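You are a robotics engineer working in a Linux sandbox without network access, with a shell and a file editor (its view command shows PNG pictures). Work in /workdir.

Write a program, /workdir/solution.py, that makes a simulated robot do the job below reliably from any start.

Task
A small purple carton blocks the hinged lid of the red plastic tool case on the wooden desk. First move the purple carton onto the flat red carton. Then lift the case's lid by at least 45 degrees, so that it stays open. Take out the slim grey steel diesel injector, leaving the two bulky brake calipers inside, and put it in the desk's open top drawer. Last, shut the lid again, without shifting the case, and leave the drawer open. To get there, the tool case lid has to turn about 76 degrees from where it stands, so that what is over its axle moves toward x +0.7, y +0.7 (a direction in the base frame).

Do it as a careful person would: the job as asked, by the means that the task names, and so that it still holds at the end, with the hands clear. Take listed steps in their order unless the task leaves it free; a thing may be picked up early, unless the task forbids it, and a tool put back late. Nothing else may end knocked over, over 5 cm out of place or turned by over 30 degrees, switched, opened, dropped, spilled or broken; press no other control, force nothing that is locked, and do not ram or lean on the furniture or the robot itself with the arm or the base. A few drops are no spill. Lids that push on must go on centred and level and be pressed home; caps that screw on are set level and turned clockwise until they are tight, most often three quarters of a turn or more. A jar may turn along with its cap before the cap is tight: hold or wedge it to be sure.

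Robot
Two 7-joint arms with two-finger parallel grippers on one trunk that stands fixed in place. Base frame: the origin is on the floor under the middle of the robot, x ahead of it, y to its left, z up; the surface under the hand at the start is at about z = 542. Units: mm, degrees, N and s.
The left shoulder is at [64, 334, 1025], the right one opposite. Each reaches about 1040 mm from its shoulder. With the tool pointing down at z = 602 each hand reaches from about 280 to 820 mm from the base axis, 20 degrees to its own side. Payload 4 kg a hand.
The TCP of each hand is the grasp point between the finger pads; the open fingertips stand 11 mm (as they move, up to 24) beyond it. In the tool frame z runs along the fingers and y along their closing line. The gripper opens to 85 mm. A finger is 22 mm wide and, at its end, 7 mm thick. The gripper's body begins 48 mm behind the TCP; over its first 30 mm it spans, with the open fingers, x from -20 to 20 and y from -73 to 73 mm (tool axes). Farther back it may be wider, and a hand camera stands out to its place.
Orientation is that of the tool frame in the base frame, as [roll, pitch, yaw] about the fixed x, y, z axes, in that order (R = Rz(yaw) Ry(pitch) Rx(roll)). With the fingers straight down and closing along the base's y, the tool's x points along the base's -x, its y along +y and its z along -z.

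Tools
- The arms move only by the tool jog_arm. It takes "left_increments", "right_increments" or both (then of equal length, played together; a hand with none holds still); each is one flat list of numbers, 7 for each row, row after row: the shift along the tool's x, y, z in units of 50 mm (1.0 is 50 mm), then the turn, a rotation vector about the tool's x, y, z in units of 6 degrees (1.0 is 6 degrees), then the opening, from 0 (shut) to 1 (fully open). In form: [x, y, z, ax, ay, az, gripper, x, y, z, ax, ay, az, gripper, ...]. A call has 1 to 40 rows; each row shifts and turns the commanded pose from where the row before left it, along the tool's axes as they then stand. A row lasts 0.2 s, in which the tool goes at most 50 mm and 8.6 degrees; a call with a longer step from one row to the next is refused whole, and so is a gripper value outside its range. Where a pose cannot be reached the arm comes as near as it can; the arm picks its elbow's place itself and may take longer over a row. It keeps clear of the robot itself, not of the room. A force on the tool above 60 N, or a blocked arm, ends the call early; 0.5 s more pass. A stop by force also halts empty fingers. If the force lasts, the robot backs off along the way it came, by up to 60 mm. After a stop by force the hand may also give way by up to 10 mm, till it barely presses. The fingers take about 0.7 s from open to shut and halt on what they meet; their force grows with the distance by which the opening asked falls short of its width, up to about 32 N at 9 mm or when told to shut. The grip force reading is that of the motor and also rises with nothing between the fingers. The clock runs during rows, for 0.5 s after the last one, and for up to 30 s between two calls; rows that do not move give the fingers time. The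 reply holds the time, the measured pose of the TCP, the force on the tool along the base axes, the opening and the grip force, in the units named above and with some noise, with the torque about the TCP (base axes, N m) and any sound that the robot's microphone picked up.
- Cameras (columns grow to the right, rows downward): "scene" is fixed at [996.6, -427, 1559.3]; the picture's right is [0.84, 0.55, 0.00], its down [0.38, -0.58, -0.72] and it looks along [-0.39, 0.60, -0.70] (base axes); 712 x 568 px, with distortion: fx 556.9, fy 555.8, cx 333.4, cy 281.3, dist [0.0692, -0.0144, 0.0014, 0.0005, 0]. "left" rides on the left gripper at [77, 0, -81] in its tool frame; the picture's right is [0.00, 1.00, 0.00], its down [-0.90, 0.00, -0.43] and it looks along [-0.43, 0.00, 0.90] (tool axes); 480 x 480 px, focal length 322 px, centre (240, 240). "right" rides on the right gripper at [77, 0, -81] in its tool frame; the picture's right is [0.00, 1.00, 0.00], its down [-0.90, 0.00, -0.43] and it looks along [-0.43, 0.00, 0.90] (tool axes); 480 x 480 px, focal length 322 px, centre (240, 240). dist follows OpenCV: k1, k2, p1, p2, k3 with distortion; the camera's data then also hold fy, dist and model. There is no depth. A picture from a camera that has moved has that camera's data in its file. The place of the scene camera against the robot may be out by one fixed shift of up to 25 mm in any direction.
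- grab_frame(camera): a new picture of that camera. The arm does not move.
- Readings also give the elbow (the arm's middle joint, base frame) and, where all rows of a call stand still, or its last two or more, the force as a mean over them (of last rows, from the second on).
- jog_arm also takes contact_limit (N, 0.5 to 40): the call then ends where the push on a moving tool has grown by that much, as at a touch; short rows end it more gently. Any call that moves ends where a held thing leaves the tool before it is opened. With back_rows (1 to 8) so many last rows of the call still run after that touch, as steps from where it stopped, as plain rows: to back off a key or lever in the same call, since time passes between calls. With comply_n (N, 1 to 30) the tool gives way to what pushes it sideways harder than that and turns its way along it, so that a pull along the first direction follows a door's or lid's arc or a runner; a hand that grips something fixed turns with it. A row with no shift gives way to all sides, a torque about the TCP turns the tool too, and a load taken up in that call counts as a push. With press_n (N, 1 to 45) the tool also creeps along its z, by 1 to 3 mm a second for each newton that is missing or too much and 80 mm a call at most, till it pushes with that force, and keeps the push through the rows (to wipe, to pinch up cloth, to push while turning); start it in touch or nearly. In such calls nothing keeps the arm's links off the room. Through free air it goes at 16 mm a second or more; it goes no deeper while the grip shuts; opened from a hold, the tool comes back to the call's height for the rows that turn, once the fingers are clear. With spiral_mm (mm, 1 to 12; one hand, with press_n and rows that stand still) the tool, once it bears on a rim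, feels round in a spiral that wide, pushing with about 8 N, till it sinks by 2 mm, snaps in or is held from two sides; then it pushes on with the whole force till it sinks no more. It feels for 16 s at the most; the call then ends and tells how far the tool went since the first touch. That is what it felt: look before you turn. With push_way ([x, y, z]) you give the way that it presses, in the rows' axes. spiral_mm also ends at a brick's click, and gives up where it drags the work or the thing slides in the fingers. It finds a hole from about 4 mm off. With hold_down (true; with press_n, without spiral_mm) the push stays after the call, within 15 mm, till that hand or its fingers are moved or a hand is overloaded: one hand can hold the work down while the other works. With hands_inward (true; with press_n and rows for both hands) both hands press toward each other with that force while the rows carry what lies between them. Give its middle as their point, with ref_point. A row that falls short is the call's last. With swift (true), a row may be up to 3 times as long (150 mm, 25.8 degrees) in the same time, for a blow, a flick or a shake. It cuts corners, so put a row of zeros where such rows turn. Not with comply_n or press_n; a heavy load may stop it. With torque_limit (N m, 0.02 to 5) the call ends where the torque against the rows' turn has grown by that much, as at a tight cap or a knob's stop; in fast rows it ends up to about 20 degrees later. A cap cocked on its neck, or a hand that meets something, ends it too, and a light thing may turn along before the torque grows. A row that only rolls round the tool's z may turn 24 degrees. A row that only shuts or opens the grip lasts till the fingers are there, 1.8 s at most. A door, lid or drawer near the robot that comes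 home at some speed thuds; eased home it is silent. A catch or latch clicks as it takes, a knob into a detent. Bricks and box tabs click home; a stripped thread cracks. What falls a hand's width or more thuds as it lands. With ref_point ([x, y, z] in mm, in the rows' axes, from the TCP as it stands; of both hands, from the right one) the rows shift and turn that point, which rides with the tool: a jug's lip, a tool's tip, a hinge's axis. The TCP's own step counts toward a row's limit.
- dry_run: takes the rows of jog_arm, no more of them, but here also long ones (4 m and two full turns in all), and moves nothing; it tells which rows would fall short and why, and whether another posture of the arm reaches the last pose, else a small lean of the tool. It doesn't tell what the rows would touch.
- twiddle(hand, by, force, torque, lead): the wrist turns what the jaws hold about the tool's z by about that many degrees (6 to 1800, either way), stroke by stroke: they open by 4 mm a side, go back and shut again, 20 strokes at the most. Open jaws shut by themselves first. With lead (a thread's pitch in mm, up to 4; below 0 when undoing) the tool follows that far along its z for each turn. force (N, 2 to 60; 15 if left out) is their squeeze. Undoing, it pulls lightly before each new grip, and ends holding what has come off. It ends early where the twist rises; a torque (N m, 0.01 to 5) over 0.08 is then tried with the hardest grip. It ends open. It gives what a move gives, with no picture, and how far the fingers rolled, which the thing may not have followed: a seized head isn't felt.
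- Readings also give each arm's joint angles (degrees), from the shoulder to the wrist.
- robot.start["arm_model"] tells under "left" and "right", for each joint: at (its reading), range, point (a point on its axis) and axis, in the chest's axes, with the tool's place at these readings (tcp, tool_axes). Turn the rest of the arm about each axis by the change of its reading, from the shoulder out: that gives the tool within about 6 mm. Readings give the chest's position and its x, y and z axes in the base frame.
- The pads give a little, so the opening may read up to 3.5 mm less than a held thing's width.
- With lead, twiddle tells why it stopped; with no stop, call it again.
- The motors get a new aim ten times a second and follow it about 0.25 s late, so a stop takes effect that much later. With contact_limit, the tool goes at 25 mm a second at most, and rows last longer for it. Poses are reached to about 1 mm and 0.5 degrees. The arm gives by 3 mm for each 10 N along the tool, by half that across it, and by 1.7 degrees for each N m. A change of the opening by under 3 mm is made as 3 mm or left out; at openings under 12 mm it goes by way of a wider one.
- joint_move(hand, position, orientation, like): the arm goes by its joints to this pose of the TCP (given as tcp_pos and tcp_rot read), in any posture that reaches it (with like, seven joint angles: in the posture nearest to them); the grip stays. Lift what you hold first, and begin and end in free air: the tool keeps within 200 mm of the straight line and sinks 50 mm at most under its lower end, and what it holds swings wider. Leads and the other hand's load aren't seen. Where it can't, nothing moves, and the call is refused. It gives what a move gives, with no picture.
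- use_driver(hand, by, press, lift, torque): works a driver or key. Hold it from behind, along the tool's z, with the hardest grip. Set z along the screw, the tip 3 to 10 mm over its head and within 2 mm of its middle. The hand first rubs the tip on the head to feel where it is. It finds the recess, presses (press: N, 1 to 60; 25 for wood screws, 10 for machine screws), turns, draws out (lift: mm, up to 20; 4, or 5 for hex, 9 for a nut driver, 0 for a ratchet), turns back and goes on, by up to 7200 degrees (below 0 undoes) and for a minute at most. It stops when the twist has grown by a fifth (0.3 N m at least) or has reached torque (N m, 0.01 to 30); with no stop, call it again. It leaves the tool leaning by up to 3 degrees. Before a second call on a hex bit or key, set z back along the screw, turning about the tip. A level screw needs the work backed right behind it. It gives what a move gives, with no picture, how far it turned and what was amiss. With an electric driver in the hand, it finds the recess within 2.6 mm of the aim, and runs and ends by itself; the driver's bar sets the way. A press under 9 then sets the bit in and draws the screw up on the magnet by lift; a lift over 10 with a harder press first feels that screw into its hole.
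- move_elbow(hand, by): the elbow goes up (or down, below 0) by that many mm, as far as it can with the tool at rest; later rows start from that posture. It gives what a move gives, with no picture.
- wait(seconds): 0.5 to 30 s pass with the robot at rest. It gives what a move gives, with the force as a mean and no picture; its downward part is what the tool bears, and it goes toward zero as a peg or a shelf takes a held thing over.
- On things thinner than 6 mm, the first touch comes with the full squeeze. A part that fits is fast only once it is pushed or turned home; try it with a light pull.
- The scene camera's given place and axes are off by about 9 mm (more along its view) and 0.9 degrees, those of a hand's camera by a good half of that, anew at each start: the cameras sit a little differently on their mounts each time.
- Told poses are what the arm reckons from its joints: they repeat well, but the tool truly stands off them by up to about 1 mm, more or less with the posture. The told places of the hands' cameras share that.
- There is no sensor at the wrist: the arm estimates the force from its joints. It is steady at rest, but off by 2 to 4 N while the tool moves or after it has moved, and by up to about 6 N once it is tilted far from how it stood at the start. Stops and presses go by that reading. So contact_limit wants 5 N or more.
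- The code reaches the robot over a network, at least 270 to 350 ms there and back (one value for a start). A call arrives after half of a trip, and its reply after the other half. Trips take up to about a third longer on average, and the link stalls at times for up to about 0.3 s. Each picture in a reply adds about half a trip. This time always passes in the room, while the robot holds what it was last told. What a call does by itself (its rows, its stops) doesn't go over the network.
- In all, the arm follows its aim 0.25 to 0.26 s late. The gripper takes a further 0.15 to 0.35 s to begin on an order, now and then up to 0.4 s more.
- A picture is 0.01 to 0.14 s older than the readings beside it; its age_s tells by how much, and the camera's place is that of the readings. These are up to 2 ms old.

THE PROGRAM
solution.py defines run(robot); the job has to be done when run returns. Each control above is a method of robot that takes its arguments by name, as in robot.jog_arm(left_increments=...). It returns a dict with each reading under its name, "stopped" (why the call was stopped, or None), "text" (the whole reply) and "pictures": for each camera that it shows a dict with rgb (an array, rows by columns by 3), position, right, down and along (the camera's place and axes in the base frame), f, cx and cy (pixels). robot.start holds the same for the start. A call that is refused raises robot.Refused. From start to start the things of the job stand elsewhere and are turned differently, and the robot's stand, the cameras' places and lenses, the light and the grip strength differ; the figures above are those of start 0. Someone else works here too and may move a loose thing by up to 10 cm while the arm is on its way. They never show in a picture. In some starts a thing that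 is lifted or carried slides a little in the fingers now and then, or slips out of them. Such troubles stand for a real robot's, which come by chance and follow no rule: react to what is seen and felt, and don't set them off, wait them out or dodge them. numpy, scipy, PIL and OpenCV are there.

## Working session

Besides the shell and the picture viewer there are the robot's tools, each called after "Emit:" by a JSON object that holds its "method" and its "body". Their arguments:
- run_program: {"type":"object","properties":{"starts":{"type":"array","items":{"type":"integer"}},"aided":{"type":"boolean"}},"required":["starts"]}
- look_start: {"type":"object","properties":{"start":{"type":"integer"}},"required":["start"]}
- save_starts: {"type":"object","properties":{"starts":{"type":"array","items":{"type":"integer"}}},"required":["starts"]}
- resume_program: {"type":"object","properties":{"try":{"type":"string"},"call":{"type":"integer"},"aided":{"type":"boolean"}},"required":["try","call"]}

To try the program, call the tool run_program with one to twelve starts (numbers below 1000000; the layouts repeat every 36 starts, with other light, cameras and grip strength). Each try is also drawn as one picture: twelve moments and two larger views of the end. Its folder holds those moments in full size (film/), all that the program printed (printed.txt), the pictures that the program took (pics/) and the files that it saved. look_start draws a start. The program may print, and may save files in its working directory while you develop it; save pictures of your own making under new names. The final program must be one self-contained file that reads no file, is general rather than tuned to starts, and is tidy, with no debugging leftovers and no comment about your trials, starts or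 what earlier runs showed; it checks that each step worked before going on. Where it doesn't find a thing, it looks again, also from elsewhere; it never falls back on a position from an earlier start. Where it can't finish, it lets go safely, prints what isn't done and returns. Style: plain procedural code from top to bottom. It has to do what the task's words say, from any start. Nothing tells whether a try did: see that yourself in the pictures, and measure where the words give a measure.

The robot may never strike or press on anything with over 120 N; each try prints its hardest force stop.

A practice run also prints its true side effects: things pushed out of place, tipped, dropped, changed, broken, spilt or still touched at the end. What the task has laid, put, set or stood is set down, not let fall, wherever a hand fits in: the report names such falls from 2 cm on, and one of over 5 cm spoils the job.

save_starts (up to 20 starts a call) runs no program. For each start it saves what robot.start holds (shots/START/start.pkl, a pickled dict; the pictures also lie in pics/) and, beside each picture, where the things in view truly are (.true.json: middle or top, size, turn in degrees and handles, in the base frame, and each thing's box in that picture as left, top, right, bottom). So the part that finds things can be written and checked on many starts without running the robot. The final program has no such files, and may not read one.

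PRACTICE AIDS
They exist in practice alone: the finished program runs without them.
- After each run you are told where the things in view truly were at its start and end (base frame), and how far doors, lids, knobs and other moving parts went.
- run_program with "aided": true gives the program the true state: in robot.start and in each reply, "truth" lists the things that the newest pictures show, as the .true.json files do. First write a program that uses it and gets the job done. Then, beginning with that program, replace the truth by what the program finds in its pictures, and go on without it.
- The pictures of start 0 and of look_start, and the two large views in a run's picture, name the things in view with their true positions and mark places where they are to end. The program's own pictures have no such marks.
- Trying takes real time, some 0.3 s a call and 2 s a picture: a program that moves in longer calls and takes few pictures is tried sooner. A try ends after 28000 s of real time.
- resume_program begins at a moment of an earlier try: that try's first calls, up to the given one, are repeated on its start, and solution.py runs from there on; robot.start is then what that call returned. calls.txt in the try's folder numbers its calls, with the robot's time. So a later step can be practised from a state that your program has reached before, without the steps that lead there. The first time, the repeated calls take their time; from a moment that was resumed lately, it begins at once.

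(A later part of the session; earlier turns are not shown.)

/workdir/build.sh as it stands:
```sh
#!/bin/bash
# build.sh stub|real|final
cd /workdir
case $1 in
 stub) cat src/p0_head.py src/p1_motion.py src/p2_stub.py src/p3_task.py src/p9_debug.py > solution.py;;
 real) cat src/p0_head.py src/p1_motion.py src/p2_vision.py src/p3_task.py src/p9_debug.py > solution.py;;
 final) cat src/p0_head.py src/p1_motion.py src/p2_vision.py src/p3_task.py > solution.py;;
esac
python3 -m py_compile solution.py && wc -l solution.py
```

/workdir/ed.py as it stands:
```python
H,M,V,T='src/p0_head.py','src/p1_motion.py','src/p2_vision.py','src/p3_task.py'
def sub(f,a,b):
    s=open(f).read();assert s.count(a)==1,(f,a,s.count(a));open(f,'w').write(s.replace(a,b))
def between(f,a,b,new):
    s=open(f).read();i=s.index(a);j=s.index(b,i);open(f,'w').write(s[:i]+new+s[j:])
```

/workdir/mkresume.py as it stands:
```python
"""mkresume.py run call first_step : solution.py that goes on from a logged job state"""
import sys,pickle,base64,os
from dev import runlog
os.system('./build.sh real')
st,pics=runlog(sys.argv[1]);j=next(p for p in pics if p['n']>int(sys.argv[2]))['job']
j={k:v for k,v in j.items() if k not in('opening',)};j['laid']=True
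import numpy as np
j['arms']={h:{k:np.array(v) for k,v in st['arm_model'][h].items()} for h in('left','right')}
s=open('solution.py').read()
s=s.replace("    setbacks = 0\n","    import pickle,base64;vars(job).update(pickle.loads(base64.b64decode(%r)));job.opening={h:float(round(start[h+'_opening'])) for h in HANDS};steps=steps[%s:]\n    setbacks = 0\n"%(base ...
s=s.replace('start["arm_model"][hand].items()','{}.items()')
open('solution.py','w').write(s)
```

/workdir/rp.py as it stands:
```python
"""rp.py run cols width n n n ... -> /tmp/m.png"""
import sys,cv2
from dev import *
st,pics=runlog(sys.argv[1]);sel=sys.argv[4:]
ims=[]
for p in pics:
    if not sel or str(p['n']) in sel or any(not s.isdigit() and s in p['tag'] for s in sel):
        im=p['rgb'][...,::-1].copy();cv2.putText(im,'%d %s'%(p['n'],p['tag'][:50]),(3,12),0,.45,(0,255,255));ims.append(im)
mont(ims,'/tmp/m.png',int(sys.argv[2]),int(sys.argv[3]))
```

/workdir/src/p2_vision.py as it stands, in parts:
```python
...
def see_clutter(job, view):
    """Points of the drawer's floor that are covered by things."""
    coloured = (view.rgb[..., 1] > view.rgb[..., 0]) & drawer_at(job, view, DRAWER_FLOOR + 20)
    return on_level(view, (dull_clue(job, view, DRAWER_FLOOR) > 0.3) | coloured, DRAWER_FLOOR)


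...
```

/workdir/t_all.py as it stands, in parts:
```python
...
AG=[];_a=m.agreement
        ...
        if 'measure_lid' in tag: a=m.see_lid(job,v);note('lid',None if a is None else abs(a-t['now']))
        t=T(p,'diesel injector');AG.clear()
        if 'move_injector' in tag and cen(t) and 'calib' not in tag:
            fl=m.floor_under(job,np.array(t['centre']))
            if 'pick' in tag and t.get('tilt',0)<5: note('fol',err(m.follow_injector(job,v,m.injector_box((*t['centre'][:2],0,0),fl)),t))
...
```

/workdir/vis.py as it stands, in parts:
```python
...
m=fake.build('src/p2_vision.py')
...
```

```bash
cd /workdir && export OMP_NUM_THREADS=1 && python3 - <<'E'
from ed import *
sub('t_all.py',"        t=T(p,'diesel injector');AG.clear()\n","        t=T(p,'diesel injector');AG.clear()\n        if 'look_in_drawer' in tag and not hasattr(job,'clutter'): job.clutter=m.see_clutter(job,v)\n")
E
python3 t_all.py '020_*' '021_*' > /tmp/a1 & cd /workdir; OMP_NUM_THREADS=1 python3 t_all.py '022_*' '014_*' > /tmp/a2; wait; sleep 45; cat /tmp/a1 /tmp/a2 | sed 's/sv [0-9. ]*//'
```

```text
0101 cal 0.97 1.9 cal 0.98 2.0 red 2.0/0.97 pur 2.9/0.99 pyaw 0.5/0.99 lid 0.6/0.81 inj745 9.8/0.97@64 fol 2.4/0.95 inj542 1.8/0.96
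0118 cal 0.97 1.9 red 1.9/0.95 pur 0.7/0.98 pyaw 0.9/0.98 lid 1.1/0.81 inj745 3.2/0.97 fol 1.7/0.87 inj542 0.8/0.97
0124 cal 0.98 1.2 red 1.1/0.97 pur 2.5/0.97 pyaw 1.1/0.97 lid 1.2/0.84 inj745 1.4/0.97 fol 2.4/0.89 inj542 3.0/0.97
0130 cal 0.96 1.1 cal 0.98 0.8 red 1.5/0.99 pur 1.6/0.97 pyaw 0.4/0.97 lid 0.8/0.83 inj745 2.9/0.97 fol 1.6/0.94 inj542 2.8/0.97
0131 cal 0.97 2.6 cal 0.97 4.3 red 2.9/0.97 pur 5.4/0.99 pyaw 0.5/0.99 lid 1.2/0.90 inj745 11.4/0.98@78 fol 2.2/0.95 inj542 2.2/0.97
0134 cal 0.98 2.5 red 2.0/1.00 pur 2.7/0.98 pyaw 0.5/0.98 lid 0.8/0.81 inj745 2.9/0.97 fol 2.4/0.90 inj542 3.4/0.98
0136 cal 0.98 1.1 cal 0.98 1.6 red 2.8/0.95 pur 2.4/0.97 pyaw 2.0/0.97 lid 0.6/0.89 inj745 9.0/0.97@73 fol 2.3/0.94 inj542 1.2/0.98
0143 cal 0.96 0.5 cal 0.97 1.6 red 1.9/0.97 pur 1.9/0.99 pyaw 0.3/0.99 lid 0.9/0.85 inj745 1.9/0.96 fol 1.2/0.93 inj542 1.5/0.98
0147 cal 0.98 0.7 red 1.7/0.98 pur 2.5/0.99 pyaw 0.8/0.99 lid 1.0/0.88 inj745 2.6/0.97 fol 1.9/0.93 inj542 1.1/0.96
0157 cal 0.97 1.2 cal 0.97 1.9 red 0.9/0.97 pur 1.7/0.98 pyaw 0.3/0.98 lid 1.0/0.83 inj745 3.0/0.96 fol 2.7/0.86 inj542 1.9/0.97
079 cal 0.96 0.4 cal 0.96 0.8 red 2.4/0.99 pur 3.1/0.98 pyaw 0.4/0.98 lid 1.1/0.87 inj745 2.7/0.97 fol 2.2/0.95 inj542 3.2/0.96
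081 cal 0.97 2.8 red 1.9/0.98 pur 2.7/0.98 pyaw 1.2/0.98 lid 1.5/0.78 inj745 9.4/0.97@57 fol 2.2/0.92 inj542 3.6/0.98
10 cal 0.97 1.1 red 0.8/0.96 pur 1.3/0.98 pyaw 0.3/0.98 lid 1.1/0.80 inj745 25.6/0.94@77 fol 2.6/0.90 inj542 95.1/0.81@110
11 cal 0.97 0.4 red 1.1/0.98 pur 2.0/0.97 pyaw 1.0/0.97 lid 1.2/0.75 inj745 12.3/0.94@78 fol 2.2/0.88 inj542 16.0/0.97@96
117 cal 0.98 1.1 red 1.9/0.97 pur 1.6/0.98 pyaw 0.7/0.98 lid 0.8/0.80 inj745 16.6/0.93@78 fol 2.3/0.95 inj542 14.8/0.98@97
118 cal 0.97 1.2 red 0.6/0.97 pur 1.3/0.99 pyaw 0.4/0.99 lid 1.3/0.82 inj745 2.8/0.93 fol 2.6/0.85 inj542 1.4/0.96
119 cal 0.97 1.4 red 1.1/0.99 pur 2.2/0.98 pyaw 0.4/0.98 lid 1.1/0.80 inj745 23.1/0.93@84 fol 2.3/0.88 inj542 17.7/0.97@100
120 cal 0.98 0.4 red 0.7/0.98 pur 0.5/0.98 pyaw 0.3/0.98 lid 0.9/0.83 inj745 2.5/0.96 fol 1.6/0.95 inj542 1.9/0.98
124 cal 0.97 2.1 cal 0.98 0.9 red 1.2/0.93 pur 2.0/0.99 pyaw 0.5/0.99 lid 0.4/0.83 inj745 9.3/0.96@67 fol 1.7/0.95 inj740 6.1/0.87@96 inj542 13.8/0.97@137
125 cal 0.98 0.9 cal 0.97 0.9 red 2.8/0.96 pur 3.7/0.99 pyaw 0.6/0.99 lid 0.6/0.81 inj745 2.1/0.94 fol 3.2/0.92 inj542 0.2/0.96
127 cal 0.96 2.0 red 2.6/0.99 pur 2.9/0.99 pyaw 0.9/0.99 lid 1.3/0.87 inj745 8.4/0.94@53 fol 3.0/0.91 inj542 5.8/0.98
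130 cal 0.98 0.5 cal 0.82 1.3 red 0.7/0.97 pur 1.7/0.98 pyaw 0.8/0.98 lid 0.8/0.82 inj745 8.9/0.96@85 fol 1.9/0.89 inj542 6.4/0.96@115
14 cal 0.97 1.6 red 1.2/0.96 pur 3.2/0.98 pyaw 1.0/0.98 lid 0.4/0.88 inj745 2.4/0.97 fol 3.7/0.95 inj740 22.4/0.95@98 inj542 3.4/0.98
15 cal 0.97 1.3 cal 0.96 1.8 red 1.8/0.96 pur 3.9/0.98 pyaw 0.7/0.98 lid 1.0/0.89 inj745 10.8/0.97@63 fol 3.3/0.90 inj542 1.9/0.97
215 cal 0.98 1.9 cal 0.98 1.9 red 1.7/0.90 pur 3.1/0.98 pyaw 0.3/0.98 lid 0.4/0.98 inj745 29.9/0.93@93
221 cal 0.97 4.8 cal 0.98 1.2 red 5.0/0.99 pur 6.9/0.97@21 pyaw 1.1/0.97 lid 0.3/0.84 inj745 18.4/0.95@89 inj542 16.8/0.97@113
222 cal 0.97 3.1 cal 0.98 2.2 red 2.6/0.99 pur 3.2/0.97 pyaw 0.9/0.97 lid 0.3/0.97 inj745 28.1/0.85@97
228 cal 0.98 5.2 cal 0.97 2.9 red 1.9/0.96 pur 8.4/0.99@22 pyaw 2.1/0.99 lid 0.2/0.85 inj745 11.0/0.94@80 inj542 16.5/0.97@110
229 cal 0.97 2.7 cal 0.98 1.4 red 1.5/0.97 pur 3.0/0.99 pyaw 0.8/0.99 lid 0.7/0.84 inj745 17.2/0.95@84 inj542 16.4/0.97@108
232 cal 0.97 0.9 red 1.6/0.97 pur 1.8/0.98 pyaw 0.7/0.98 lid 1.2/0.89 inj745 9.5/0.96@54 fol 1.4/0.89 inj542 1.3/0.97
233 cal 0.97 3.5 cal 0.80 1.7 red 3.3/0.97 pur 3.7/0.98 pyaw 0.8/0.98 lid 1.1/0.84 inj745 7.4/0.89@69 inj542 11.9/0.98@97
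234 cal 0.97 1.0 cal 0.97 1.1 red 1.5/0.97 pur 3.2/0.98 pyaw 0.7/0.98 lid 1.5/0.78 inj745 3.7/0.96 fol 0.5/0.95 inj542 17.8/0.97@103
237 cal 0.98 3.2 cal 0.82 0.1 red 1.0/0.98 pur 3.1/0.96 pyaw 1.1/0.96 lid 1.2/0.83 inj745 6.5/0.93@71 inj542 9.1/0.96@99
246 cal 0.97 2.6 red 1.8/0.96 pur 2.1/0.98 pyaw 1.1/0.98 lid 1.4/0.80 inj745 43.4/0.93@71 inj542 3.7/0.92
27 cal 0.96 0.9 cal 0.96 3.1 red 4.1/0.98 pur 5.9/0.98 pyaw 0.7/0.98 lid 1.6/0.86 inj745 18.3/0.95@87 inj542 14.9/0.96@104
28 cal 0.97 1.0 red 1.2/0.98 pur 2.3/0.98 pyaw 0.5/0.98 lid 0.4/0.82 inj745 36.5/0.92@68
4101 cal 0.97 1.8 cal 0.98 2.0 red 2.4/0.98 pur 3.1/0.98 pyaw 0.6/0.98 lid 0.1/0.97 inj745 10.0/0.96@72 fol 2.5/0.95
4103 cal 0.97 1.2 red 0.6/0.96 pur 1.6/0.98 pyaw 0.2/0.98 lid 0.6/0.86 inj745 1.8/0.96 fol 2.8/0.87 inj542 1.5/0.97
4107 cal 0.97 0.7 cal 0.97 1.5 red 1.0/0.99 pur 2.2/0.98 pyaw 0.7/0.98 lid 1.3/0.87 inj745 1.5/0.96 fol 4.5/0.93 inj542 1.5/0.96
475 cal 0.98 0.6 red 1.2/0.99 pur 2.4/0.98 pyaw 1.2/0.98 lid 0.6/0.85 inj745 9.2/0.97@57 fol 2.5/0.82 inj542 1.9/0.98
478 cal 0.97 2.4 red 2.0/0.96 pur 2.7/0.98 pyaw 0.8/0.98 lid 0.9/0.76 inj745 3.1/0.98 fol 2.2/0.88 inj542 1.0/0.97
479 cal 0.97 0.3 cal 0.95 0.9 red 2.0/0.99 pur 3.9/0.98 pyaw 0.5/0.98 lid 0.0/0.61
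480 cal 0.96 1.2 red 1.0/0.99 pur 1.5/0.98 pyaw 0.8/0.98 lid 0.7/0.80 inj745 1.5/0.97 fol 3.2/0.88 inj542 0.8/0.98
481 cal 0.97 2.6
484 cal 0.97 1.6 red 3.1/0.97 pur 3.8/0.96 pyaw 0.2/0.96 lid 0.9/0.80 inj745 3.6/0.96 fol 8.4/0.78@64 inj542 3.6/0.97
485 cal 0.97 0.8 cal 0.97 2.2 red 2.0/0.98 pur 3.3/0.98 pyaw 2.4/0.98 lid 0.6/0.83 inj745 2.0/0.97 fol 1.3/0.89 inj542 1.8/0.98
486 cal 0.97 1.4 red 1.0/0.84 pur 1.3/0.98 pyaw 0.8/0.98 lid 1.1/0.82 inj745 2.1/0.97 fol 1.8/0.92 inj542 0.9/0.97
488 cal 0.98 0.7 red 2.5/0.95 pur 2.0/0.98 pyaw 0.5/0.98 lid 1.0/0.81 inj745 2.9/0.96 fol 1.6/0.92 inj542 1.6/0.98
```

```bash
cd /workdir && export OMP_NUM_THREADS=1 && python3 fake.py 0 7 15 2>&1 | tail -5; ./build.sh real
```

```text
 2s
7 pick l (-86, 40) 45 10|raise_ l ((55, 62), -50, 25)|pick r (0, 40)|lower_ l ((62, 70), -50, 0)|press_ l (-60, 40)|The job is done.
 2s
15 pick r (10, 60) 45 -10|raise_ l ((62, 62), -35, 0)|pick r (0, 40)|lower_ l ((62, 62), -35, 0)|press_ l (-60, 30)|The job is done.
 3s
1470 solution.py
```

Emit:
{"method": "run_program", "body": {"starts": [109,110,112,113,115,116,121,122,123,125,126,127], "aided": true}}

```text
start 109: the program ran to its end; ended at 403 s after 158 calls; force stops 0; side effects: none; picture: runs/027_start109/film.png
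truly, at the start (base frame, mm): box of stem seals middle [869.0, -50.0, 864.0], turned -101.0 degrees; box of piston rings middle [564.0, 254.0, 757.0], turned -62.0 degrees; tool case lid middle [855.0, 77.0, 830.0], turned to -0.0 degrees (shut 0.0, open 105.0); wooden desk top drawer top [602.0, 45.0, 542.0], turned -45.0 degrees; brake caliper middle [427.0, 454.0, 957.0], turned -45.0 degrees
truly, at the end (base frame, mm): box of stem seals middle [569.0, 259.0, 800.0], turned -128.0 degrees; box of piston rings middle [573.0, 253.0, 757.0], turned -61.0 degrees; tool case lid middle [855.0, 77.0, 830.0], turned to -0.0 degrees (shut 0.0, open 105.0); diesel injector middle [517.0, 32.0, 582.0], turned 46.0 degrees; wooden desk top drawer top [602.0, 45.0, 542.0], turned -45.0 degrees
truly, parts that move: tool case lid turns from 0 (shut) to 105 (open) degrees: -0 at the start, -0 to 77.6 on the way, -0 at the end; second spray bottle trigger turns from 0 (shut) to 20 (open) degrees: -0 at the start, -0 to -0 on the way, -0 at the end; wooden desk top drawer slides from 0 (shut) to 332 (open) mm: 260 at the start, 260 to 260 on the way, 260 at the end; spray bottle trigger turns from 0 (shut) to 20 (open) degrees: -0 at the start, -0 to -0 on the way, -0 at the end

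start 110: the program ran to its end; ended at 372 s after 144 calls; force stops 0; side effects: none; picture: runs/027_start110/film.png
truly, at the start (base frame, mm): box of stem seals middle [794.0, -617.0, 864.0], turned -30.0 degrees; box of piston rings middle [654.0, -229.0, 757.0], turned 61.0 degrees; tool case lid middle [760.0, -550.0, 830.0], turned to -0.0 degrees (shut 0.0, open 105.0); wooden desk top drawer top [457.0, -344.0, 542.0], turned -90.0 degrees; brake caliper middle [622.0, 69.0, 957.0], turned -90.0 degrees; can of copper grease middle [608.0, 218.0, 1249.0], turned -89.0 degrees; brake caliper middle [622.0, 220.0, 957.0], turned -89.0 degrees; can of copper grease middle [607.0, 308.0, 1249.0], turned -88.0 degrees
truly, at the end (base frame, mm): box of stem seals middle [651.0, -227.0, 800.0], turned -15.0 degrees; box of piston rings middle [654.0, -228.0, 757.0], turned 61.0 degrees; tool case lid middle [760.0, -550.0, 830.0], turned to -0.0 degrees (shut 0.0, open 105.0); diesel injector middle [400.0, -273.0, 582.0], turned -60.0 degrees; wooden desk top drawer top [458.0, -344.0, 542.0], turned -90.0 degrees; can of copper grease middle [608.0, 218.0, 1249.0], turned -89.0 degrees; can of copper grease middle [607.0, 308.0, 1249.0], turned -88.0 degrees
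truly, parts that move: tool case lid turns from 0 (shut) to 105 (open) degrees: -0 at the start, -0 to 77.6 on the way, -0 at the end; second spray bottle trigger turns from 0 (shut) to 20 (open) degrees: -0 at the start, -0 to -0 on the way, -0 at the end; spray bottle trigger turns from 0 (shut) to 20 (open) degrees: -0 at the start, -0 to -0 on the way, -0 at the end; wooden desk top drawer slides from 0 (shut) to 332 (open) mm: 260 at the start, 260 to 260 on the way, 260 at the end; wooden desk bottom drawer slides from 0 (shut) to 332 (open) mm: 0 at the start, 0 to 0 on the way, 0 at the end

start 112: the program ran to its end; ended at 336 s after 121 calls; force stops 0; side effects: box was dropped, not set down; picture: runs/027_start112/film.png
truly, at the start (base frame, mm): box of stem seals middle [751.0, -465.0, 864.0], turned 91.0 degrees; box of piston rings middle [626.0, -273.0, 757.0], turned 64.0 degrees; tool case lid middle [777.0, -550.0, 830.0], turned to -0.0 degrees (shut 0.0, open 105.0); wooden desk top drawer top [457.0, -344.0, 542.0], turned -90.0 degrees; brake caliper middle [622.0, 69.0, 957.0], turned -90.0 degrees; brake caliper middle [622.0, 220.0, 957.0], turned -89.0 degrees
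truly, at the end (base frame, mm): box of stem seals middle [625.0, -280.0, 800.0], turned 136.0 degrees; box of piston rings middle [626.0, -273.0, 757.0], turned 64.0 degrees; tool case lid middle [777.0, -550.0, 830.0], turned to -0.0 degrees (shut 0.0, open 105.0); diesel injector middle [393.0, -272.0, 582.0], turned -45.0 degrees; wooden desk top drawer top [458.0, -344.0, 542.0], turned -90.0 degrees; can of copper grease middle [608.0, 218.0, 1249.0], turned -89.0 degrees; can of copper grease middle [607.0, 308.0, 1249.0], turned -88.0 degrees
truly, parts that move: tool case lid turns from 0 (shut) to 105 (open) degrees: -0 at the start, -0 to 78 on the way, -0 at the end; second spray bottle trigger turns from 0 (shut) to 20 (open) degrees: -0 at the start, -0 to -0 on the way, -0 at the end; spray bottle trigger turns from 0 (shut) to 20 (open) degrees: -0 at the start, -0 to -0 on the way, -0 at the end; wooden desk top drawer slides from 0 (shut) to 332 (open) mm: 260 at the start, 260 to 260 on the way, 260 at the end; wooden desk bottom drawer slides from 0 (shut) to 332 (open) mm: 0 at the start, 0 to 0 on the way, 0 at the end

start 113: the program ran to its end; ended at 341 s after 126 calls; force stops 0; side effects: box was dropped, not set down; picture: runs/027_start113/film.png
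truly, at the start (base frame, mm): box of stem seals middle [843.0, 117.0, 864.0], turned 123.0 degrees; box of piston rings middle [625.0, 215.0, 757.0], turned 130.0 degrees; tool case lid middle [886.0, 108.0, 830.0], turned to -0.0 degrees (shut 0.0, open 105.0); wooden desk top drawer top [531.0, 45.0, 542.0], turned -45.0 degrees; brake caliper middle [356.0, 454.0, 957.0], turned -45.0 degrees; can of copper grease middle [240.0, 549.0, 1249.0], turned -44.0 degrees; brake caliper middle [249.0, 560.0, 957.0], turned -44.0 degrees
truly, at the end (base frame, mm): box of stem seals middle [637.0, 206.0, 800.0], turned 165.0 degrees; box of piston rings middle [625.0, 215.0, 757.0], turned 130.0 degrees; tool case lid middle [886.0, 108.0, 830.0], turned to -0.0 degrees (shut 0.0, open 105.0); diesel injector middle [447.0, 67.0, 582.0], turned 15.0 degrees; wooden desk top drawer top [531.0, 45.0, 542.0], turned -45.0 degrees; can of copper grease middle [240.0, 549.0, 1249.0], turned -44.0 degrees; can of copper grease middle [176.0, 612.0, 1249.0], turned -43.0 degrees
truly, parts that move: tool case lid turns from 0 (shut) to 105 (open) degrees: -0 at the start, -0 to 78.4 on the way, -0 at the end; second spray bottle trigger turns from 0 (shut) to 20 (open) degrees: -0 at the start, -0 to -0 on the way, -0 at the end; spray bottle trigger turns from 0 (shut) to 20 (open) degrees: -0 at the start, -0 to -0 on the way, -0 at the end; wooden desk top drawer slides from 0 (shut) to 332 (open) mm: 260 at the start, 260 to 260 on the way, 260 at the end; wooden desk bottom drawer slides from 0 (shut) to 332 (open) mm: 0 at the start, 0 to 0 on the way, 0 at the end

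start 115: the program ran to its end; ended at 374 s after 146 calls; force stops 0; side effects: box was dropped, not set down; picture: runs/027_start115/film.png
truly, at the start (base frame, mm): box of stem seals middle [854.0, 58.0, 864.0], turned -51.0 degrees; box of piston rings middle [754.0, 226.0, 757.0], turned -69.0 degrees; tool case lid middle [934.0, 67.0, 830.0], turned to -0.0 degrees (shut 0.0, open 105.0); wooden desk top drawer top [673.0, 45.0, 542.0], turned -45.0 degrees; brake caliper middle [497.0, 454.0, 957.0], turned -45.0 degrees; can of copper grease middle [382.0, 549.0, 1249.0], turned -44.0 degrees
truly, at the end (base frame, mm): box of stem seals middle [752.0, 227.0, 800.0], turned 0.0 degrees; box of piston rings middle [754.0, 226.0, 757.0], turned -69.0 degrees; tool case lid middle [935.0, 67.0, 830.0], turned to -0.0 degrees (shut 0.0, open 105.0); diesel injector middle [585.0, 58.0, 582.0], turned 90.0 degrees; wooden desk top drawer top [673.0, 45.0, 542.0], turned -45.0 degrees; can of copper grease middle [382.0, 549.0, 1249.0], turned -44.0 degrees; can of copper grease middle [318.0, 612.0, 1249.0], turned -43.0 degrees; can of copper grease middle [252.0, 674.0, 1249.0], turned -45.0 degrees
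truly, parts that move: tool case lid turns from 0 (shut) to 105 (open) degrees: -0 at the start, -0 to 78.1 on the way, -0 at the end; wooden desk top drawer slides from 0 (shut) to 332 (open) mm: 260 at the start, 260 to 260 on the way, 260 at the end; wooden desk bottom drawer slides from 0 (shut) to 332 (open) mm: 0 at the start, 0 to 0 on the way, 0 at the end; second spray bottle trigger turns from 0 (shut) to 20 (open) degrees: -0 at the start, -0 to -0 on the way, -0 at the end

start 116: the program ran to its end; ended at 320 s after 120 calls; force stops 0; side effects: none; picture: runs/027_start116/film.png
truly, at the start (base frame, mm): box of stem seals middle [852.0, -668.0, 864.0], turned 147.0 degrees; box of piston rings middle [774.0, -330.0, 757.0], turned -120.0 degrees; tool case lid middle [842.0, -600.0, 830.0], turned to -0.0 degrees (shut 0.0, open 105.0); wooden desk top drawer top [557.0, -394.0, 542.0], turned -90.0 degrees; can of copper grease middle [708.0, 168.0, 1249.0], turned -89.0 degrees; brake caliper middle [722.0, 19.0, 957.0], turned -90.0 degrees; can of copper grease middle [707.0, 258.0, 1249.0], turned -88.0 degrees; brake caliper middle [722.0, 170.0, 957.0], turned -89.0 degrees
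truly, at the end (base frame, mm): box of stem seals middle [774.0, -329.0, 800.0], turned 148.0 degrees; box of piston rings middle [774.0, -330.0, 757.0], turned -120.0 degrees; tool case lid middle [842.0, -600.0, 830.0], turned to -0.0 degrees (shut 0.0, open 105.0); diesel injector middle [489.0, -343.0, 582.0], turned -45.0 degrees; wooden desk top drawer top [558.0, -394.0, 542.0], turned -90.0 degrees
truly, parts that move: tool case lid turns from 0 (shut) to 105 (open) degrees: -0 at the start, -0 to 77.9 on the way, -0 at the end; second spray bottle trigger turns from 0 (shut) to 20 (open) degrees: -0 at the start, -0 to -0 on the way, -0 at the end; spray bottle trigger turns from 0 (shut) to 20 (open) degrees: -0 at the start, -0 to -0 on the way, -0 at the end; wooden desk top drawer slides from 0 (shut) to 332 (open) mm: 260 at the start, 260 to 260 on the way, 260 at the end; wooden desk bottom drawer slides from 0 (shut) to 332 (open) mm: 0 at the start, 0 to 0 on the way, 0 at the end

start 121: the program ran to its end; ended at 346 s after 133 calls; force stops 0; side effects: none; picture: runs/027_start121/film.png
truly, at the start (base frame, mm): box of stem seals middle [769.0, -65.0, 864.0], turned -75.0 degrees; box of piston rings middle [537.0, 142.0, 757.0], turned 31.0 degrees; tool case lid middle [826.0, -22.0, 830.0], turned to -0.0 degrees (shut 0.0, open 105.0); wooden desk top drawer top [567.0, 9.0, 542.0], turned -45.0 degrees; can of copper grease middle [276.0, 513.0, 1249.0], turned -44.0 degrees; brake caliper middle [391.0, 418.0, 957.0], turned -45.0 degrees; brake caliper middle [284.0, 525.0, 957.0], turned -44.0 degrees
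truly, at the end (base frame, mm): box of stem seals middle [536.0, 158.0, 800.0], turned -90.0 degrees; box of piston rings middle [531.0, 146.0, 757.0], turned 32.0 degrees; tool case lid middle [826.0, -22.0, 830.0], turned to -0.0 degrees (shut 0.0, open 105.0); diesel injector middle [478.0, -12.0, 582.0], turned 44.0 degrees; wooden desk top drawer top [567.0, 9.0, 542.0], turned -45.0 degrees; can of copper grease middle [276.0, 513.0, 1249.0], turned -44.0 degrees; can of copper grease middle [212.0, 576.0, 1249.0], turned -43.0 degrees; can of copper grease middle [146.0, 639.0, 1249.0], turned -45.0 degrees; brake caliper middle [391.0, 418.0, 957.0], turned -45.0 degrees
truly, parts that move: tool case lid turns from 0 (shut) to 105 (open) degrees: -0 at the start, -0 to 77.9 on the way, -0 at the end; second spray bottle trigger turns from 0 (shut) to 20 (open) degrees: -0 at the start, -0 to -0 on the way, -0 at the end; wooden desk top drawer slides from 0 (shut) to 332 (open) mm: 260 at the start, 260 to 260 on the way, 260 at the end

start 122: the program ran to its end; ended at 111 s after 45 calls; force stops 0; side effects: box was dropped, not set down; picture: runs/027_start122/film.png
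truly, at the start (base frame, mm): box of stem seals middle [832.0, -17.0, 864.0], turned -22.0 degrees; box of piston rings middle [535.0, 131.0, 757.0], turned -178.0 degrees; tool case lid middle [843.0, 65.0, 830.0], turned to -0.0 degrees (shut 0.0, open 105.0); wooden desk top drawer top [531.0, 45.0, 542.0], turned -45.0 degrees; brake caliper middle [356.0, 454.0, 957.0], turned -45.0 degrees
truly, at the end (base frame, mm): box of stem seals middle [653.0, 28.0, 765.0], turned -45.0 degrees; box of piston rings middle [535.0, 131.0, 757.0], turned -178.0 degrees; tool case lid middle [843.0, 65.0, 830.0], turned to -0.0 degrees (shut 0.0, open 105.0); wooden desk top drawer top [531.0, 45.0, 542.0], turned -45.0 degrees; tool case middle [826.0, 48.0, 770.0], turned -45.0 degrees; wooden desk top drawer middle [499.0, 13.0, 593.0], slid to 260.0 (shut 0.0, open 332.0)
truly, parts that move: tool case lid turns from 0 (shut) to 105 (open) degrees: -0 at the start, -0 to -0 on the way, -0 at the end; second spray bottle trigger turns from 0 (shut) to 20 (open) degrees: -0 at the start, -0 to -0 on the way, -0 at the end; wooden desk top drawer slides from 0 (shut) to 332 (open) mm: 260 at the start, 260 to 260 on the way, 260 at the end

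start 123: the program ran to its end; ended at 339 s after 135 calls; force stops 0; side effects: none; picture: runs/027_start123/film.png
truly, at the start (base frame, mm): box of stem seals middle [893.0, 43.0, 864.0], turned 65.0 degrees; box of piston rings middle [593.0, 248.0, 757.0], turned 132.0 degrees; tool case lid middle [910.0, 132.0, 830.0], turned to -0.0 degrees (shut 0.0, open 105.0); wooden desk top drawer top [531.0, 45.0, 542.0], turned -45.0 degrees; brake caliper middle [356.0, 454.0, 957.0], turned -45.0 degrees
truly, at the end (base frame, mm): box of stem seals middle [592.0, 249.0, 800.0], turned 49.0 degrees; box of piston rings middle [593.0, 249.0, 757.0], turned 131.0 degrees; tool case lid middle [910.0, 132.0, 830.0], turned to -0.0 degrees (shut 0.0, open 105.0); diesel injector middle [465.0, 54.0, 582.0], turned 17.0 degrees; wooden desk top drawer top [531.0, 45.0, 542.0], turned -45.0 degrees
truly, parts that move: tool case lid turns from 0 (shut) to 105 (open) degrees: -0 at the start, -0 to 77.8 on the way, -0 at the end; second spray bottle trigger turns from 0 (shut) to 20 (open) degrees: -0 at the start, -0 to -0 on the way, -0 at the end; wooden desk top drawer slides from 0 (shut) to 332 (open) mm: 260 at the start, 260 to 260 on the way, 260 at the end; spray bottle trigger turns from 0 (shut) to 20 (open) degrees: -0 at the start, -0 to -0 on the way, -0 at the end; wooden desk bottom drawer slides from 0 (shut) to 332 (open) mm: 0 at the start, 0 to 0 on the way, 0 at the end

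start 125: the program ran to its end; ended at 326 s after 128 calls; force stops 0; side effects: none; picture: runs/027_start125/film.png
truly, at the start (base frame, mm): box of stem seals middle [892.0, -41.0, 864.0], turned 47.0 degrees; box of piston rings middle [503.0, 218.0, 757.0], turned -41.0 degrees; tool case lid middle [791.0, 13.0, 830.0], turned to -0.0 degrees (shut 0.0, open 105.0); wooden desk top drawer top [531.0, 45.0, 542.0], turned -45.0 degrees; brake caliper middle [356.0, 454.0, 957.0], turned -45.0 degrees; can of copper grease middle [240.0, 549.0, 1249.0], turned -44.0 degrees
truly, at the end (base frame, mm): box of stem seals middle [502.0, 219.0, 800.0], turned 45.0 degrees; box of piston rings middle [503.0, 218.0, 757.0], turned -41.0 degrees; tool case lid middle [791.0, 13.0, 830.0], turned to -0.0 degrees (shut 0.0, open 105.0); diesel injector middle [456.0, 27.0, 582.0], turned 0.0 degrees; wooden desk top drawer top [531.0, 45.0, 542.0], turned -45.0 degrees; can of copper grease middle [240.0, 549.0, 1249.0], turned -44.0 degrees; can of copper grease middle [176.0, 612.0, 1249.0], turned -43.0 degrees
truly, parts that move: tool case lid turns from 0 (shut) to 105 (open) degrees: -0 at the start, -0 to 77.9 on the way, -0 at the end; second spray bottle trigger turns from 0 (shut) to 20 (open) degrees: -0 at the start, -0 to -0 on the way, -0 at the end; spray bottle trigger turns from 0 (shut) to 20 (open) degrees: -0 at the start, -0 to -0 on the way, -0 at the end; wooden desk top drawer slides from 0 (shut) to 332 (open) mm: 260 at the start, 260 to 260 on the way, 260 at the end

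start 126: the program ran to its end; ended at 334 s after 133 calls; force stops 0; side effects: none; picture: runs/027_start126/film.png
truly, at the start (base frame, mm): box of stem seals middle [798.0, 50.0, 864.0], turned 58.0 degrees; box of piston rings middle [655.0, 216.0, 757.0], turned 150.0 degrees; tool case lid middle [859.0, 10.0, 830.0], turned to -0.0 degrees (shut 0.0, open 105.0); wooden desk top drawer top [602.0, 45.0, 542.0], turned -45.0 degrees; brake caliper middle [427.0, 454.0, 957.0], turned -45.0 degrees; can of copper grease middle [311.0, 549.0, 1249.0], turned -44.0 degrees; brake caliper middle [320.0, 560.0, 957.0], turned -44.0 degrees
truly, at the end (base frame, mm): box of stem seals middle [652.0, 217.0, 800.0], turned 76.0 degrees; box of piston rings middle [655.0, 216.0, 757.0], turned 150.0 degrees; tool case lid middle [859.0, 10.0, 830.0], turned to -0.0 degrees (shut 0.0, open 105.0); diesel injector middle [515.0, 53.0, 582.0], turned 45.0 degrees; wooden desk top drawer top [602.0, 45.0, 542.0], turned -45.0 degrees; can of copper grease middle [311.0, 549.0, 1249.0], turned -44.0 degrees; brake caliper middle [427.0, 454.0, 957.0], turned -45.0 degrees
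truly, parts that move: tool case lid turns from 0 (shut) to 105 (open) degrees: -0 at the start, -0 to 77.6 on the way, -0 at the end; second spray bottle trigger turns from 0 (shut) to 20 (open) degrees: -0 at the start, -0 to -0 on the way, -0 at the end; wooden desk top drawer slides from 0 (shut) to 332 (open) mm: 260 at the start, 260 to 260 on the way, 260 at the end; spray bottle trigger turns from 0 (shut) to 20 (open) degrees: -0 at the start, -0 to -0 on the way, -0 at the end

start 127: the program ran to its end; ended at 368 s after 146 calls; force stops 0; side effects: box was dropped, not set down; picture: runs/027_start127/film.png
truly, at the start (base frame, mm): box of stem seals middle [880.0, 75.0, 864.0], turned -11.0 degrees; box of piston rings middle [618.0, 179.0, 757.0], turned -108.0 degrees; tool case lid middle [890.0, 41.0, 830.0], turned to -0.0 degrees (shut 0.0, open 105.0); wooden desk top drawer top [567.0, 9.0, 542.0], turned -45.0 degrees; brake caliper middle [391.0, 418.0, 957.0], turned -45.0 degrees; can of copper grease middle [276.0, 513.0, 1249.0], turned -44.0 degrees; can of copper grease middle [212.0, 576.0, 1249.0], turned -43.0 degrees; brake caliper middle [284.0, 525.0, 957.0], turned -44.0 degrees
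truly, at the end (base frame, mm): box of stem seals middle [618.0, 180.0, 800.0], turned 22.0 degrees; box of piston rings middle [618.0, 180.0, 757.0], turned -108.0 degrees; tool case lid middle [890.0, 41.0, 830.0], turned to -0.0 degrees (shut 0.0, open 105.0); diesel injector middle [490.0, 1.0, 555.0], turned -65.0 degrees; wooden desk top drawer top [567.0, 9.0, 542.0], turned -45.0 degrees; can of copper grease middle [276.0, 513.0, 1249.0], turned -44.0 degrees; can of copper grease middle [212.0, 576.0, 1249.0], turned -43.0 degrees
truly, parts that move: tool case lid turns from 0 (shut) to 105 (open) degrees: -0 at the start, -0 to 78 on the way, -0 at the end; second spray bottle trigger turns from 0 (shut) to 20 (open) degrees: -0 at the start, -0 to -0 on the way, -0 at the end; wooden desk top drawer slides from 0 (shut) to 332 (open) mm: 260 at the start, 260 to 260 on the way, 260 at the end
```

```bash
cd /workdir && for r in runs/027_*; do echo "== $r $(grep -c 'pick.*check' $r/printed.txt) $(grep -E 'Trouble|Not done|job is|left the' $r/printed.txt | cut -c1-160 | tr '\n' '|')"; done; tail -22 runs/027_start122/printed.txt | cut -c1-200; grep -E "move_injector|V see_inj" runs/027_start116/printed.txt | cut -c1-220 | tail -14
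```

```text
== runs/027_start109 9 The job is done.|
== runs/027_start110 6 The job is done.|
== runs/027_start112 4 The job is done.|
== runs/027_start113 5 The job is done.|
== runs/027_start115 6 The job is done.|
== runs/027_start116 6 The job is done.|
== runs/027_start121 5 The job is done.|
== runs/027_start122 2 Trouble while moving the purple carton onto the red one: the cartons are out of reach.|Trouble while moving the purple carton onto the red one: the cartons are out of reach.|Trouble while moving the purple carton onto the red one: the cartons are out of reach.|Not done: moving the purple carton onto the red one; opening the lid; putting the injector in the drawer; shutting the lid; putting the hands away.|
== runs/027_start123 6 The job is done.|
== runs/027_start125 6 The job is done.|
== runs/027_start126 6 The job is done.|
== runs/027_start127 8 87 t202 jog r move_injector:1347>carry:1022 [744  11 866] F [-2.8 -0.1 -2.9] o 0.0 30.1 err 253.9 dq 51.2 STOP stopped in row 4 (right hand): the held thing lef|The job is done.|
V see_purple [653.  29. 765.] off [-0.1  0.8  0. ] desk [  63. -333.  765.] yaw 135 true -45.0 tilt 90 half [40. 25. 25.]
Trouble while moving the purple carton onto the red one: the cartons are out of reach.
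35 t83 jog r let_go:1372 [ 541  -82 1005] F [1.4 3.9 0.5] o 85.1 0.0 err 1.1 dq 0.8 
36 t87 joi r move_carton:1098>locate:941>look_at:435>begin:412 [452  52 929] F [-0.8  2.3  1.3] o 85.1 0.2 dq 0.9 
37 pic right move_carton:1098>locate:941>look_at:436
V see_red [534. 132. 758.] off [-0.7  0.5  0.5] 
38 t92 joi r move_carton:1099>locate:941>look_at:435>begin:412 [571 -52 937] F [1.6 2.  2.1] o 85.1 0.1 dq 4.7 
39 pic right move_carton:1099>locate:941>look_at:436
V see_purple [653.  29. 765.] off [-0.1  0.9  0. ] desk [  63. -333.  765.] yaw 135 true -45.0 tilt 90 half [40. 25. 25.]
Trouble while moving the purple carton onto the red one: the cartons are out of reach.
40 t97 jog r let_go:1372 [ 545  -78 1006] F [1.6 2.6 0.8] o 85.1 0.1 err 1.2 dq 1.6 
41 t102 joi r move_carton:1098>locate:941>look_at:435>begin:412 [453  51 929] F [1.8 1.2 0.7] o 85.1 0.1 dq 10.9 
42 pic right move_carton:1098>locate:941>look_at:436
V see_red [534. 132. 758.] off [-0.8  0.7  0.5] 
43 t106 joi r move_carton:1099>locate:941>look_at:435>begin:412 [571 -51 936] F [1.5 0.4 0.2] o 85.1 0.0 dq 3.5 
44 pic right move_carton:1099>locate:941>look_at:436
V see_purple [644.  20. 765.] off [-9.1 -8.   0. ] desk [  63. -333.  765.] yaw 131 true -45.0 tilt 90 half [40. 25. 25.]
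Trouble while moving the purple carton onto the red one: the cartons are out of reach.
45 t111 jog r let_go:1372 [ 544  -77 1005] F [3.7 2.8 0. ] o 85.1 0.1 err 1.5 dq 0.9 
Not done: moving the purple carton onto the red one; opening the lid; putting the injector in the drawer; shutting the lid; putting the hands away.
cpu 6
                                                                                                                                                                                                        
79 t195 jog r move_injector:1346>pick:1006 [ 778 -571  780] F [0.9 1.2 2.5] o 55.3 0.2 err 0.4 dq 0.2 
80 pic right move_injector:1346>pick:1007>check:996
81 t197 jog r move_injector:1346>pick:1008>set_grip:378 [ 778 -571  781] F [1.4 1.8 2.8] o 24.8 40.9 err 0.4 dq 0.1 
82 t200 jog r move_injector:1346>pick:1010 [ 775 -572  864] F [ 1.2  2.3 -1.1] o 24.8 42.0 err 0.8 dq 1.0 
83 t204 jog r move_injector:1347>carry:1022 [ 495 -347  863] F [ 2.3 -0.2  0.4] o 24.8 41.9 err 2.1 dq 1.7 
84 t208 jog r move_injector:1347>carry:1022 [ 493 -346  613] F [ 0.7 -0.2  0.8] o 24.8 41.6 err 1.3 dq 0.6 
85 t214 jog r move_injector:1348>set_down:985>feel:372 [ 493 -347  582] F [2.  0.4 2.4] o 24.8 42.0 err 24.0 dq 3.6 STOP stopped in row 24 (right hand): the force on the tool changed by as much as was asked; the commande
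86 t215 jog r move_injector:1348>set_down:985>feel:372 [ 493 -347  582] F [1.8 0.5 2.5] o 24.8 41.8 err 55.0 dq 8.1 STOP stopped in row 4 (right hand): the force on the tool changed by as much as was asked; the commanded
87 t217 jog r move_injector:1348>set_down:987>set_grip:378 [ 493 -347  582] F [2.3 0.4 2. ] o 44.9 0.1 err 0.1 dq 0.1 
88 t221 jog r move_injector:1349 [ 486 -340  888] F [1.4 0.8 2.5] o 44.9 0.1 err 2.2 dq 1.3 
89 t226 joi r move_injector:1354>look_in_drawer:1305>look_at:435>begin:412 [ 442 -378  863] F [1.  0.5 1.1] o 44.9 0.0 dq 1.4 
90 t228 jog r move_injector:1354>look_in_drawer:1305>look_at:435>begin:416>set_grip:378 [ 442 -378  862] F [1.  1.  1.4] o 84.8 0.0 err 1.0 dq 0.3 
91 pic right move_injector:1354>look_in_drawer:1305>look_at:436
V see_injector [ 489. -343.  582.] off [ 0.5 -0.1  0.2] case [-477.  258. -217.] yaw -58 tilt 14 true [-478.  259. -217.] yaw 44 tilt 0
```

```bash
cd /workdir && export OMP_NUM_THREADS=1 && python3 rp.py 027_start122 3 480 37 39 44 >/dev/null; grep -E "^(8[7-9]|9[0-3]) " runs/026_start116/printed.txt | cut -c1-200; python3 mkresume.py 026_start116 90 3
```

```text
87 t213 jog r move_injector:1315>pick:979>set_grip:378 [ 778 -571  780] F [0.8 0.2 2. ] o 24.8 41.8 err 0.7 dq 0.2 
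88 t215 jog r move_injector:1315>pick:981 [ 775 -570  864] F [1.2 0.1 0. ] o 24.8 41.8 err 0.8 dq 0.3 
89 t218 jog r move_injector:1316>carry:993 [ 577 -410  865] F [1.7 1.1 3. ] o 0.0 30.8 err 107.6 dq 26.0 heard: thud STOP stopped in row 11 (right hand): the held thing left the tool; the commanded po
90 t219 jog r move_injector:1321 [ 577 -410  885] F [ 2.5 -0.4  1.5] o 0.0 31.3 err 0.5 dq 0.1 
91 t223 joi r move_injector:1323>find_injector:1293>look_for_injector:1281>look_at:435>begin:412 [ 735 -600  967] F [0.1 1.3 1.8] o 0.0 32.0 dq 0.7 
92 t225 jog r move_injector:1323>find_injector:1293>look_for_injector:1281>look_at:435>begin:416>set_grip:378 [ 735 -599  968] F [-0.1  1.5  2. ] o 85.2 0.1 err 0.6 dq 0.1 
93 pic right move_injector:1323>find_injector:1293>look_for_injector:1281>look_at:436
1470 solution.py
```

View /tmp/m.png

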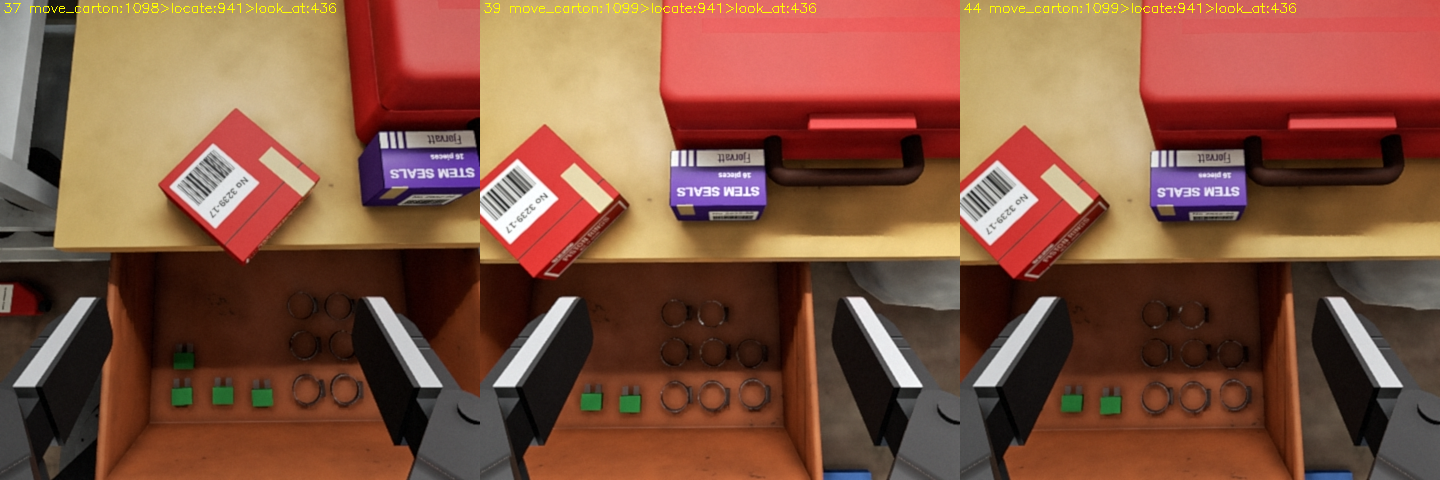

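Emit:
{"method": "resume_program", "body": {"try": "026_start116", "call": 90, "aided": true}}

```text
start 116: the program ran to its end; ended at 401 s after 66 calls; force stops 0; side effects: box was dropped, not set down; picture: runs/028_start116/film.png
truly, at the start (base frame, mm): box of stem seals middle [852.0, -668.0, 864.0], turned 147.0 degrees; box of piston rings middle [774.0, -330.0, 757.0], turned -120.0 degrees; tool case lid middle [842.0, -600.0, 830.0], turned to -0.0 degrees (shut 0.0, open 105.0); wooden desk top drawer top [557.0, -394.0, 542.0], turned -90.0 degrees; can of copper grease middle [708.0, 168.0, 1249.0], turned -89.0 degrees; brake caliper middle [722.0, 19.0, 957.0], turned -90.0 degrees; can of copper grease middle [707.0, 258.0, 1249.0], turned -88.0 degrees; brake caliper middle [722.0, 170.0, 957.0], turned -89.0 degrees
truly, at the end (base frame, mm): box of stem seals middle [776.0, -330.0, 800.0], turned 150.0 degrees; box of piston rings middle [774.0, -330.0, 757.0], turned -121.0 degrees; tool case lid middle [842.0, -600.0, 830.0], turned to -0.0 degrees (shut 0.0, open 105.0); diesel injector middle [492.0, -342.0, 555.0], turned -123.0 degrees; wooden desk top drawer top [558.0, -394.0, 542.0], turned -90.0 degrees
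truly, parts that move: tool case lid turns from 0 (shut) to 105 (open) degrees: -0 at the start, -0 to 77.8 on the way, -0 at the end; second spray bottle trigger turns from 0 (shut) to 20 (open) degrees: -0 at the start, -0 to -0 on the way, -0 at the end; spray bottle trigger turns from 0 (shut) to 20 (open) degrees: -0 at the start, -0 to -0 on the way, -0 at the end; wooden desk top drawer slides from 0 (shut) to 332 (open) mm: 260 at the start, 260 to 260 on the way, 260 at the end; wooden desk bottom drawer slides from 0 (shut) to 332 (open) mm: 0 at the start, 0 to 0 on the way, 0 at the end
```

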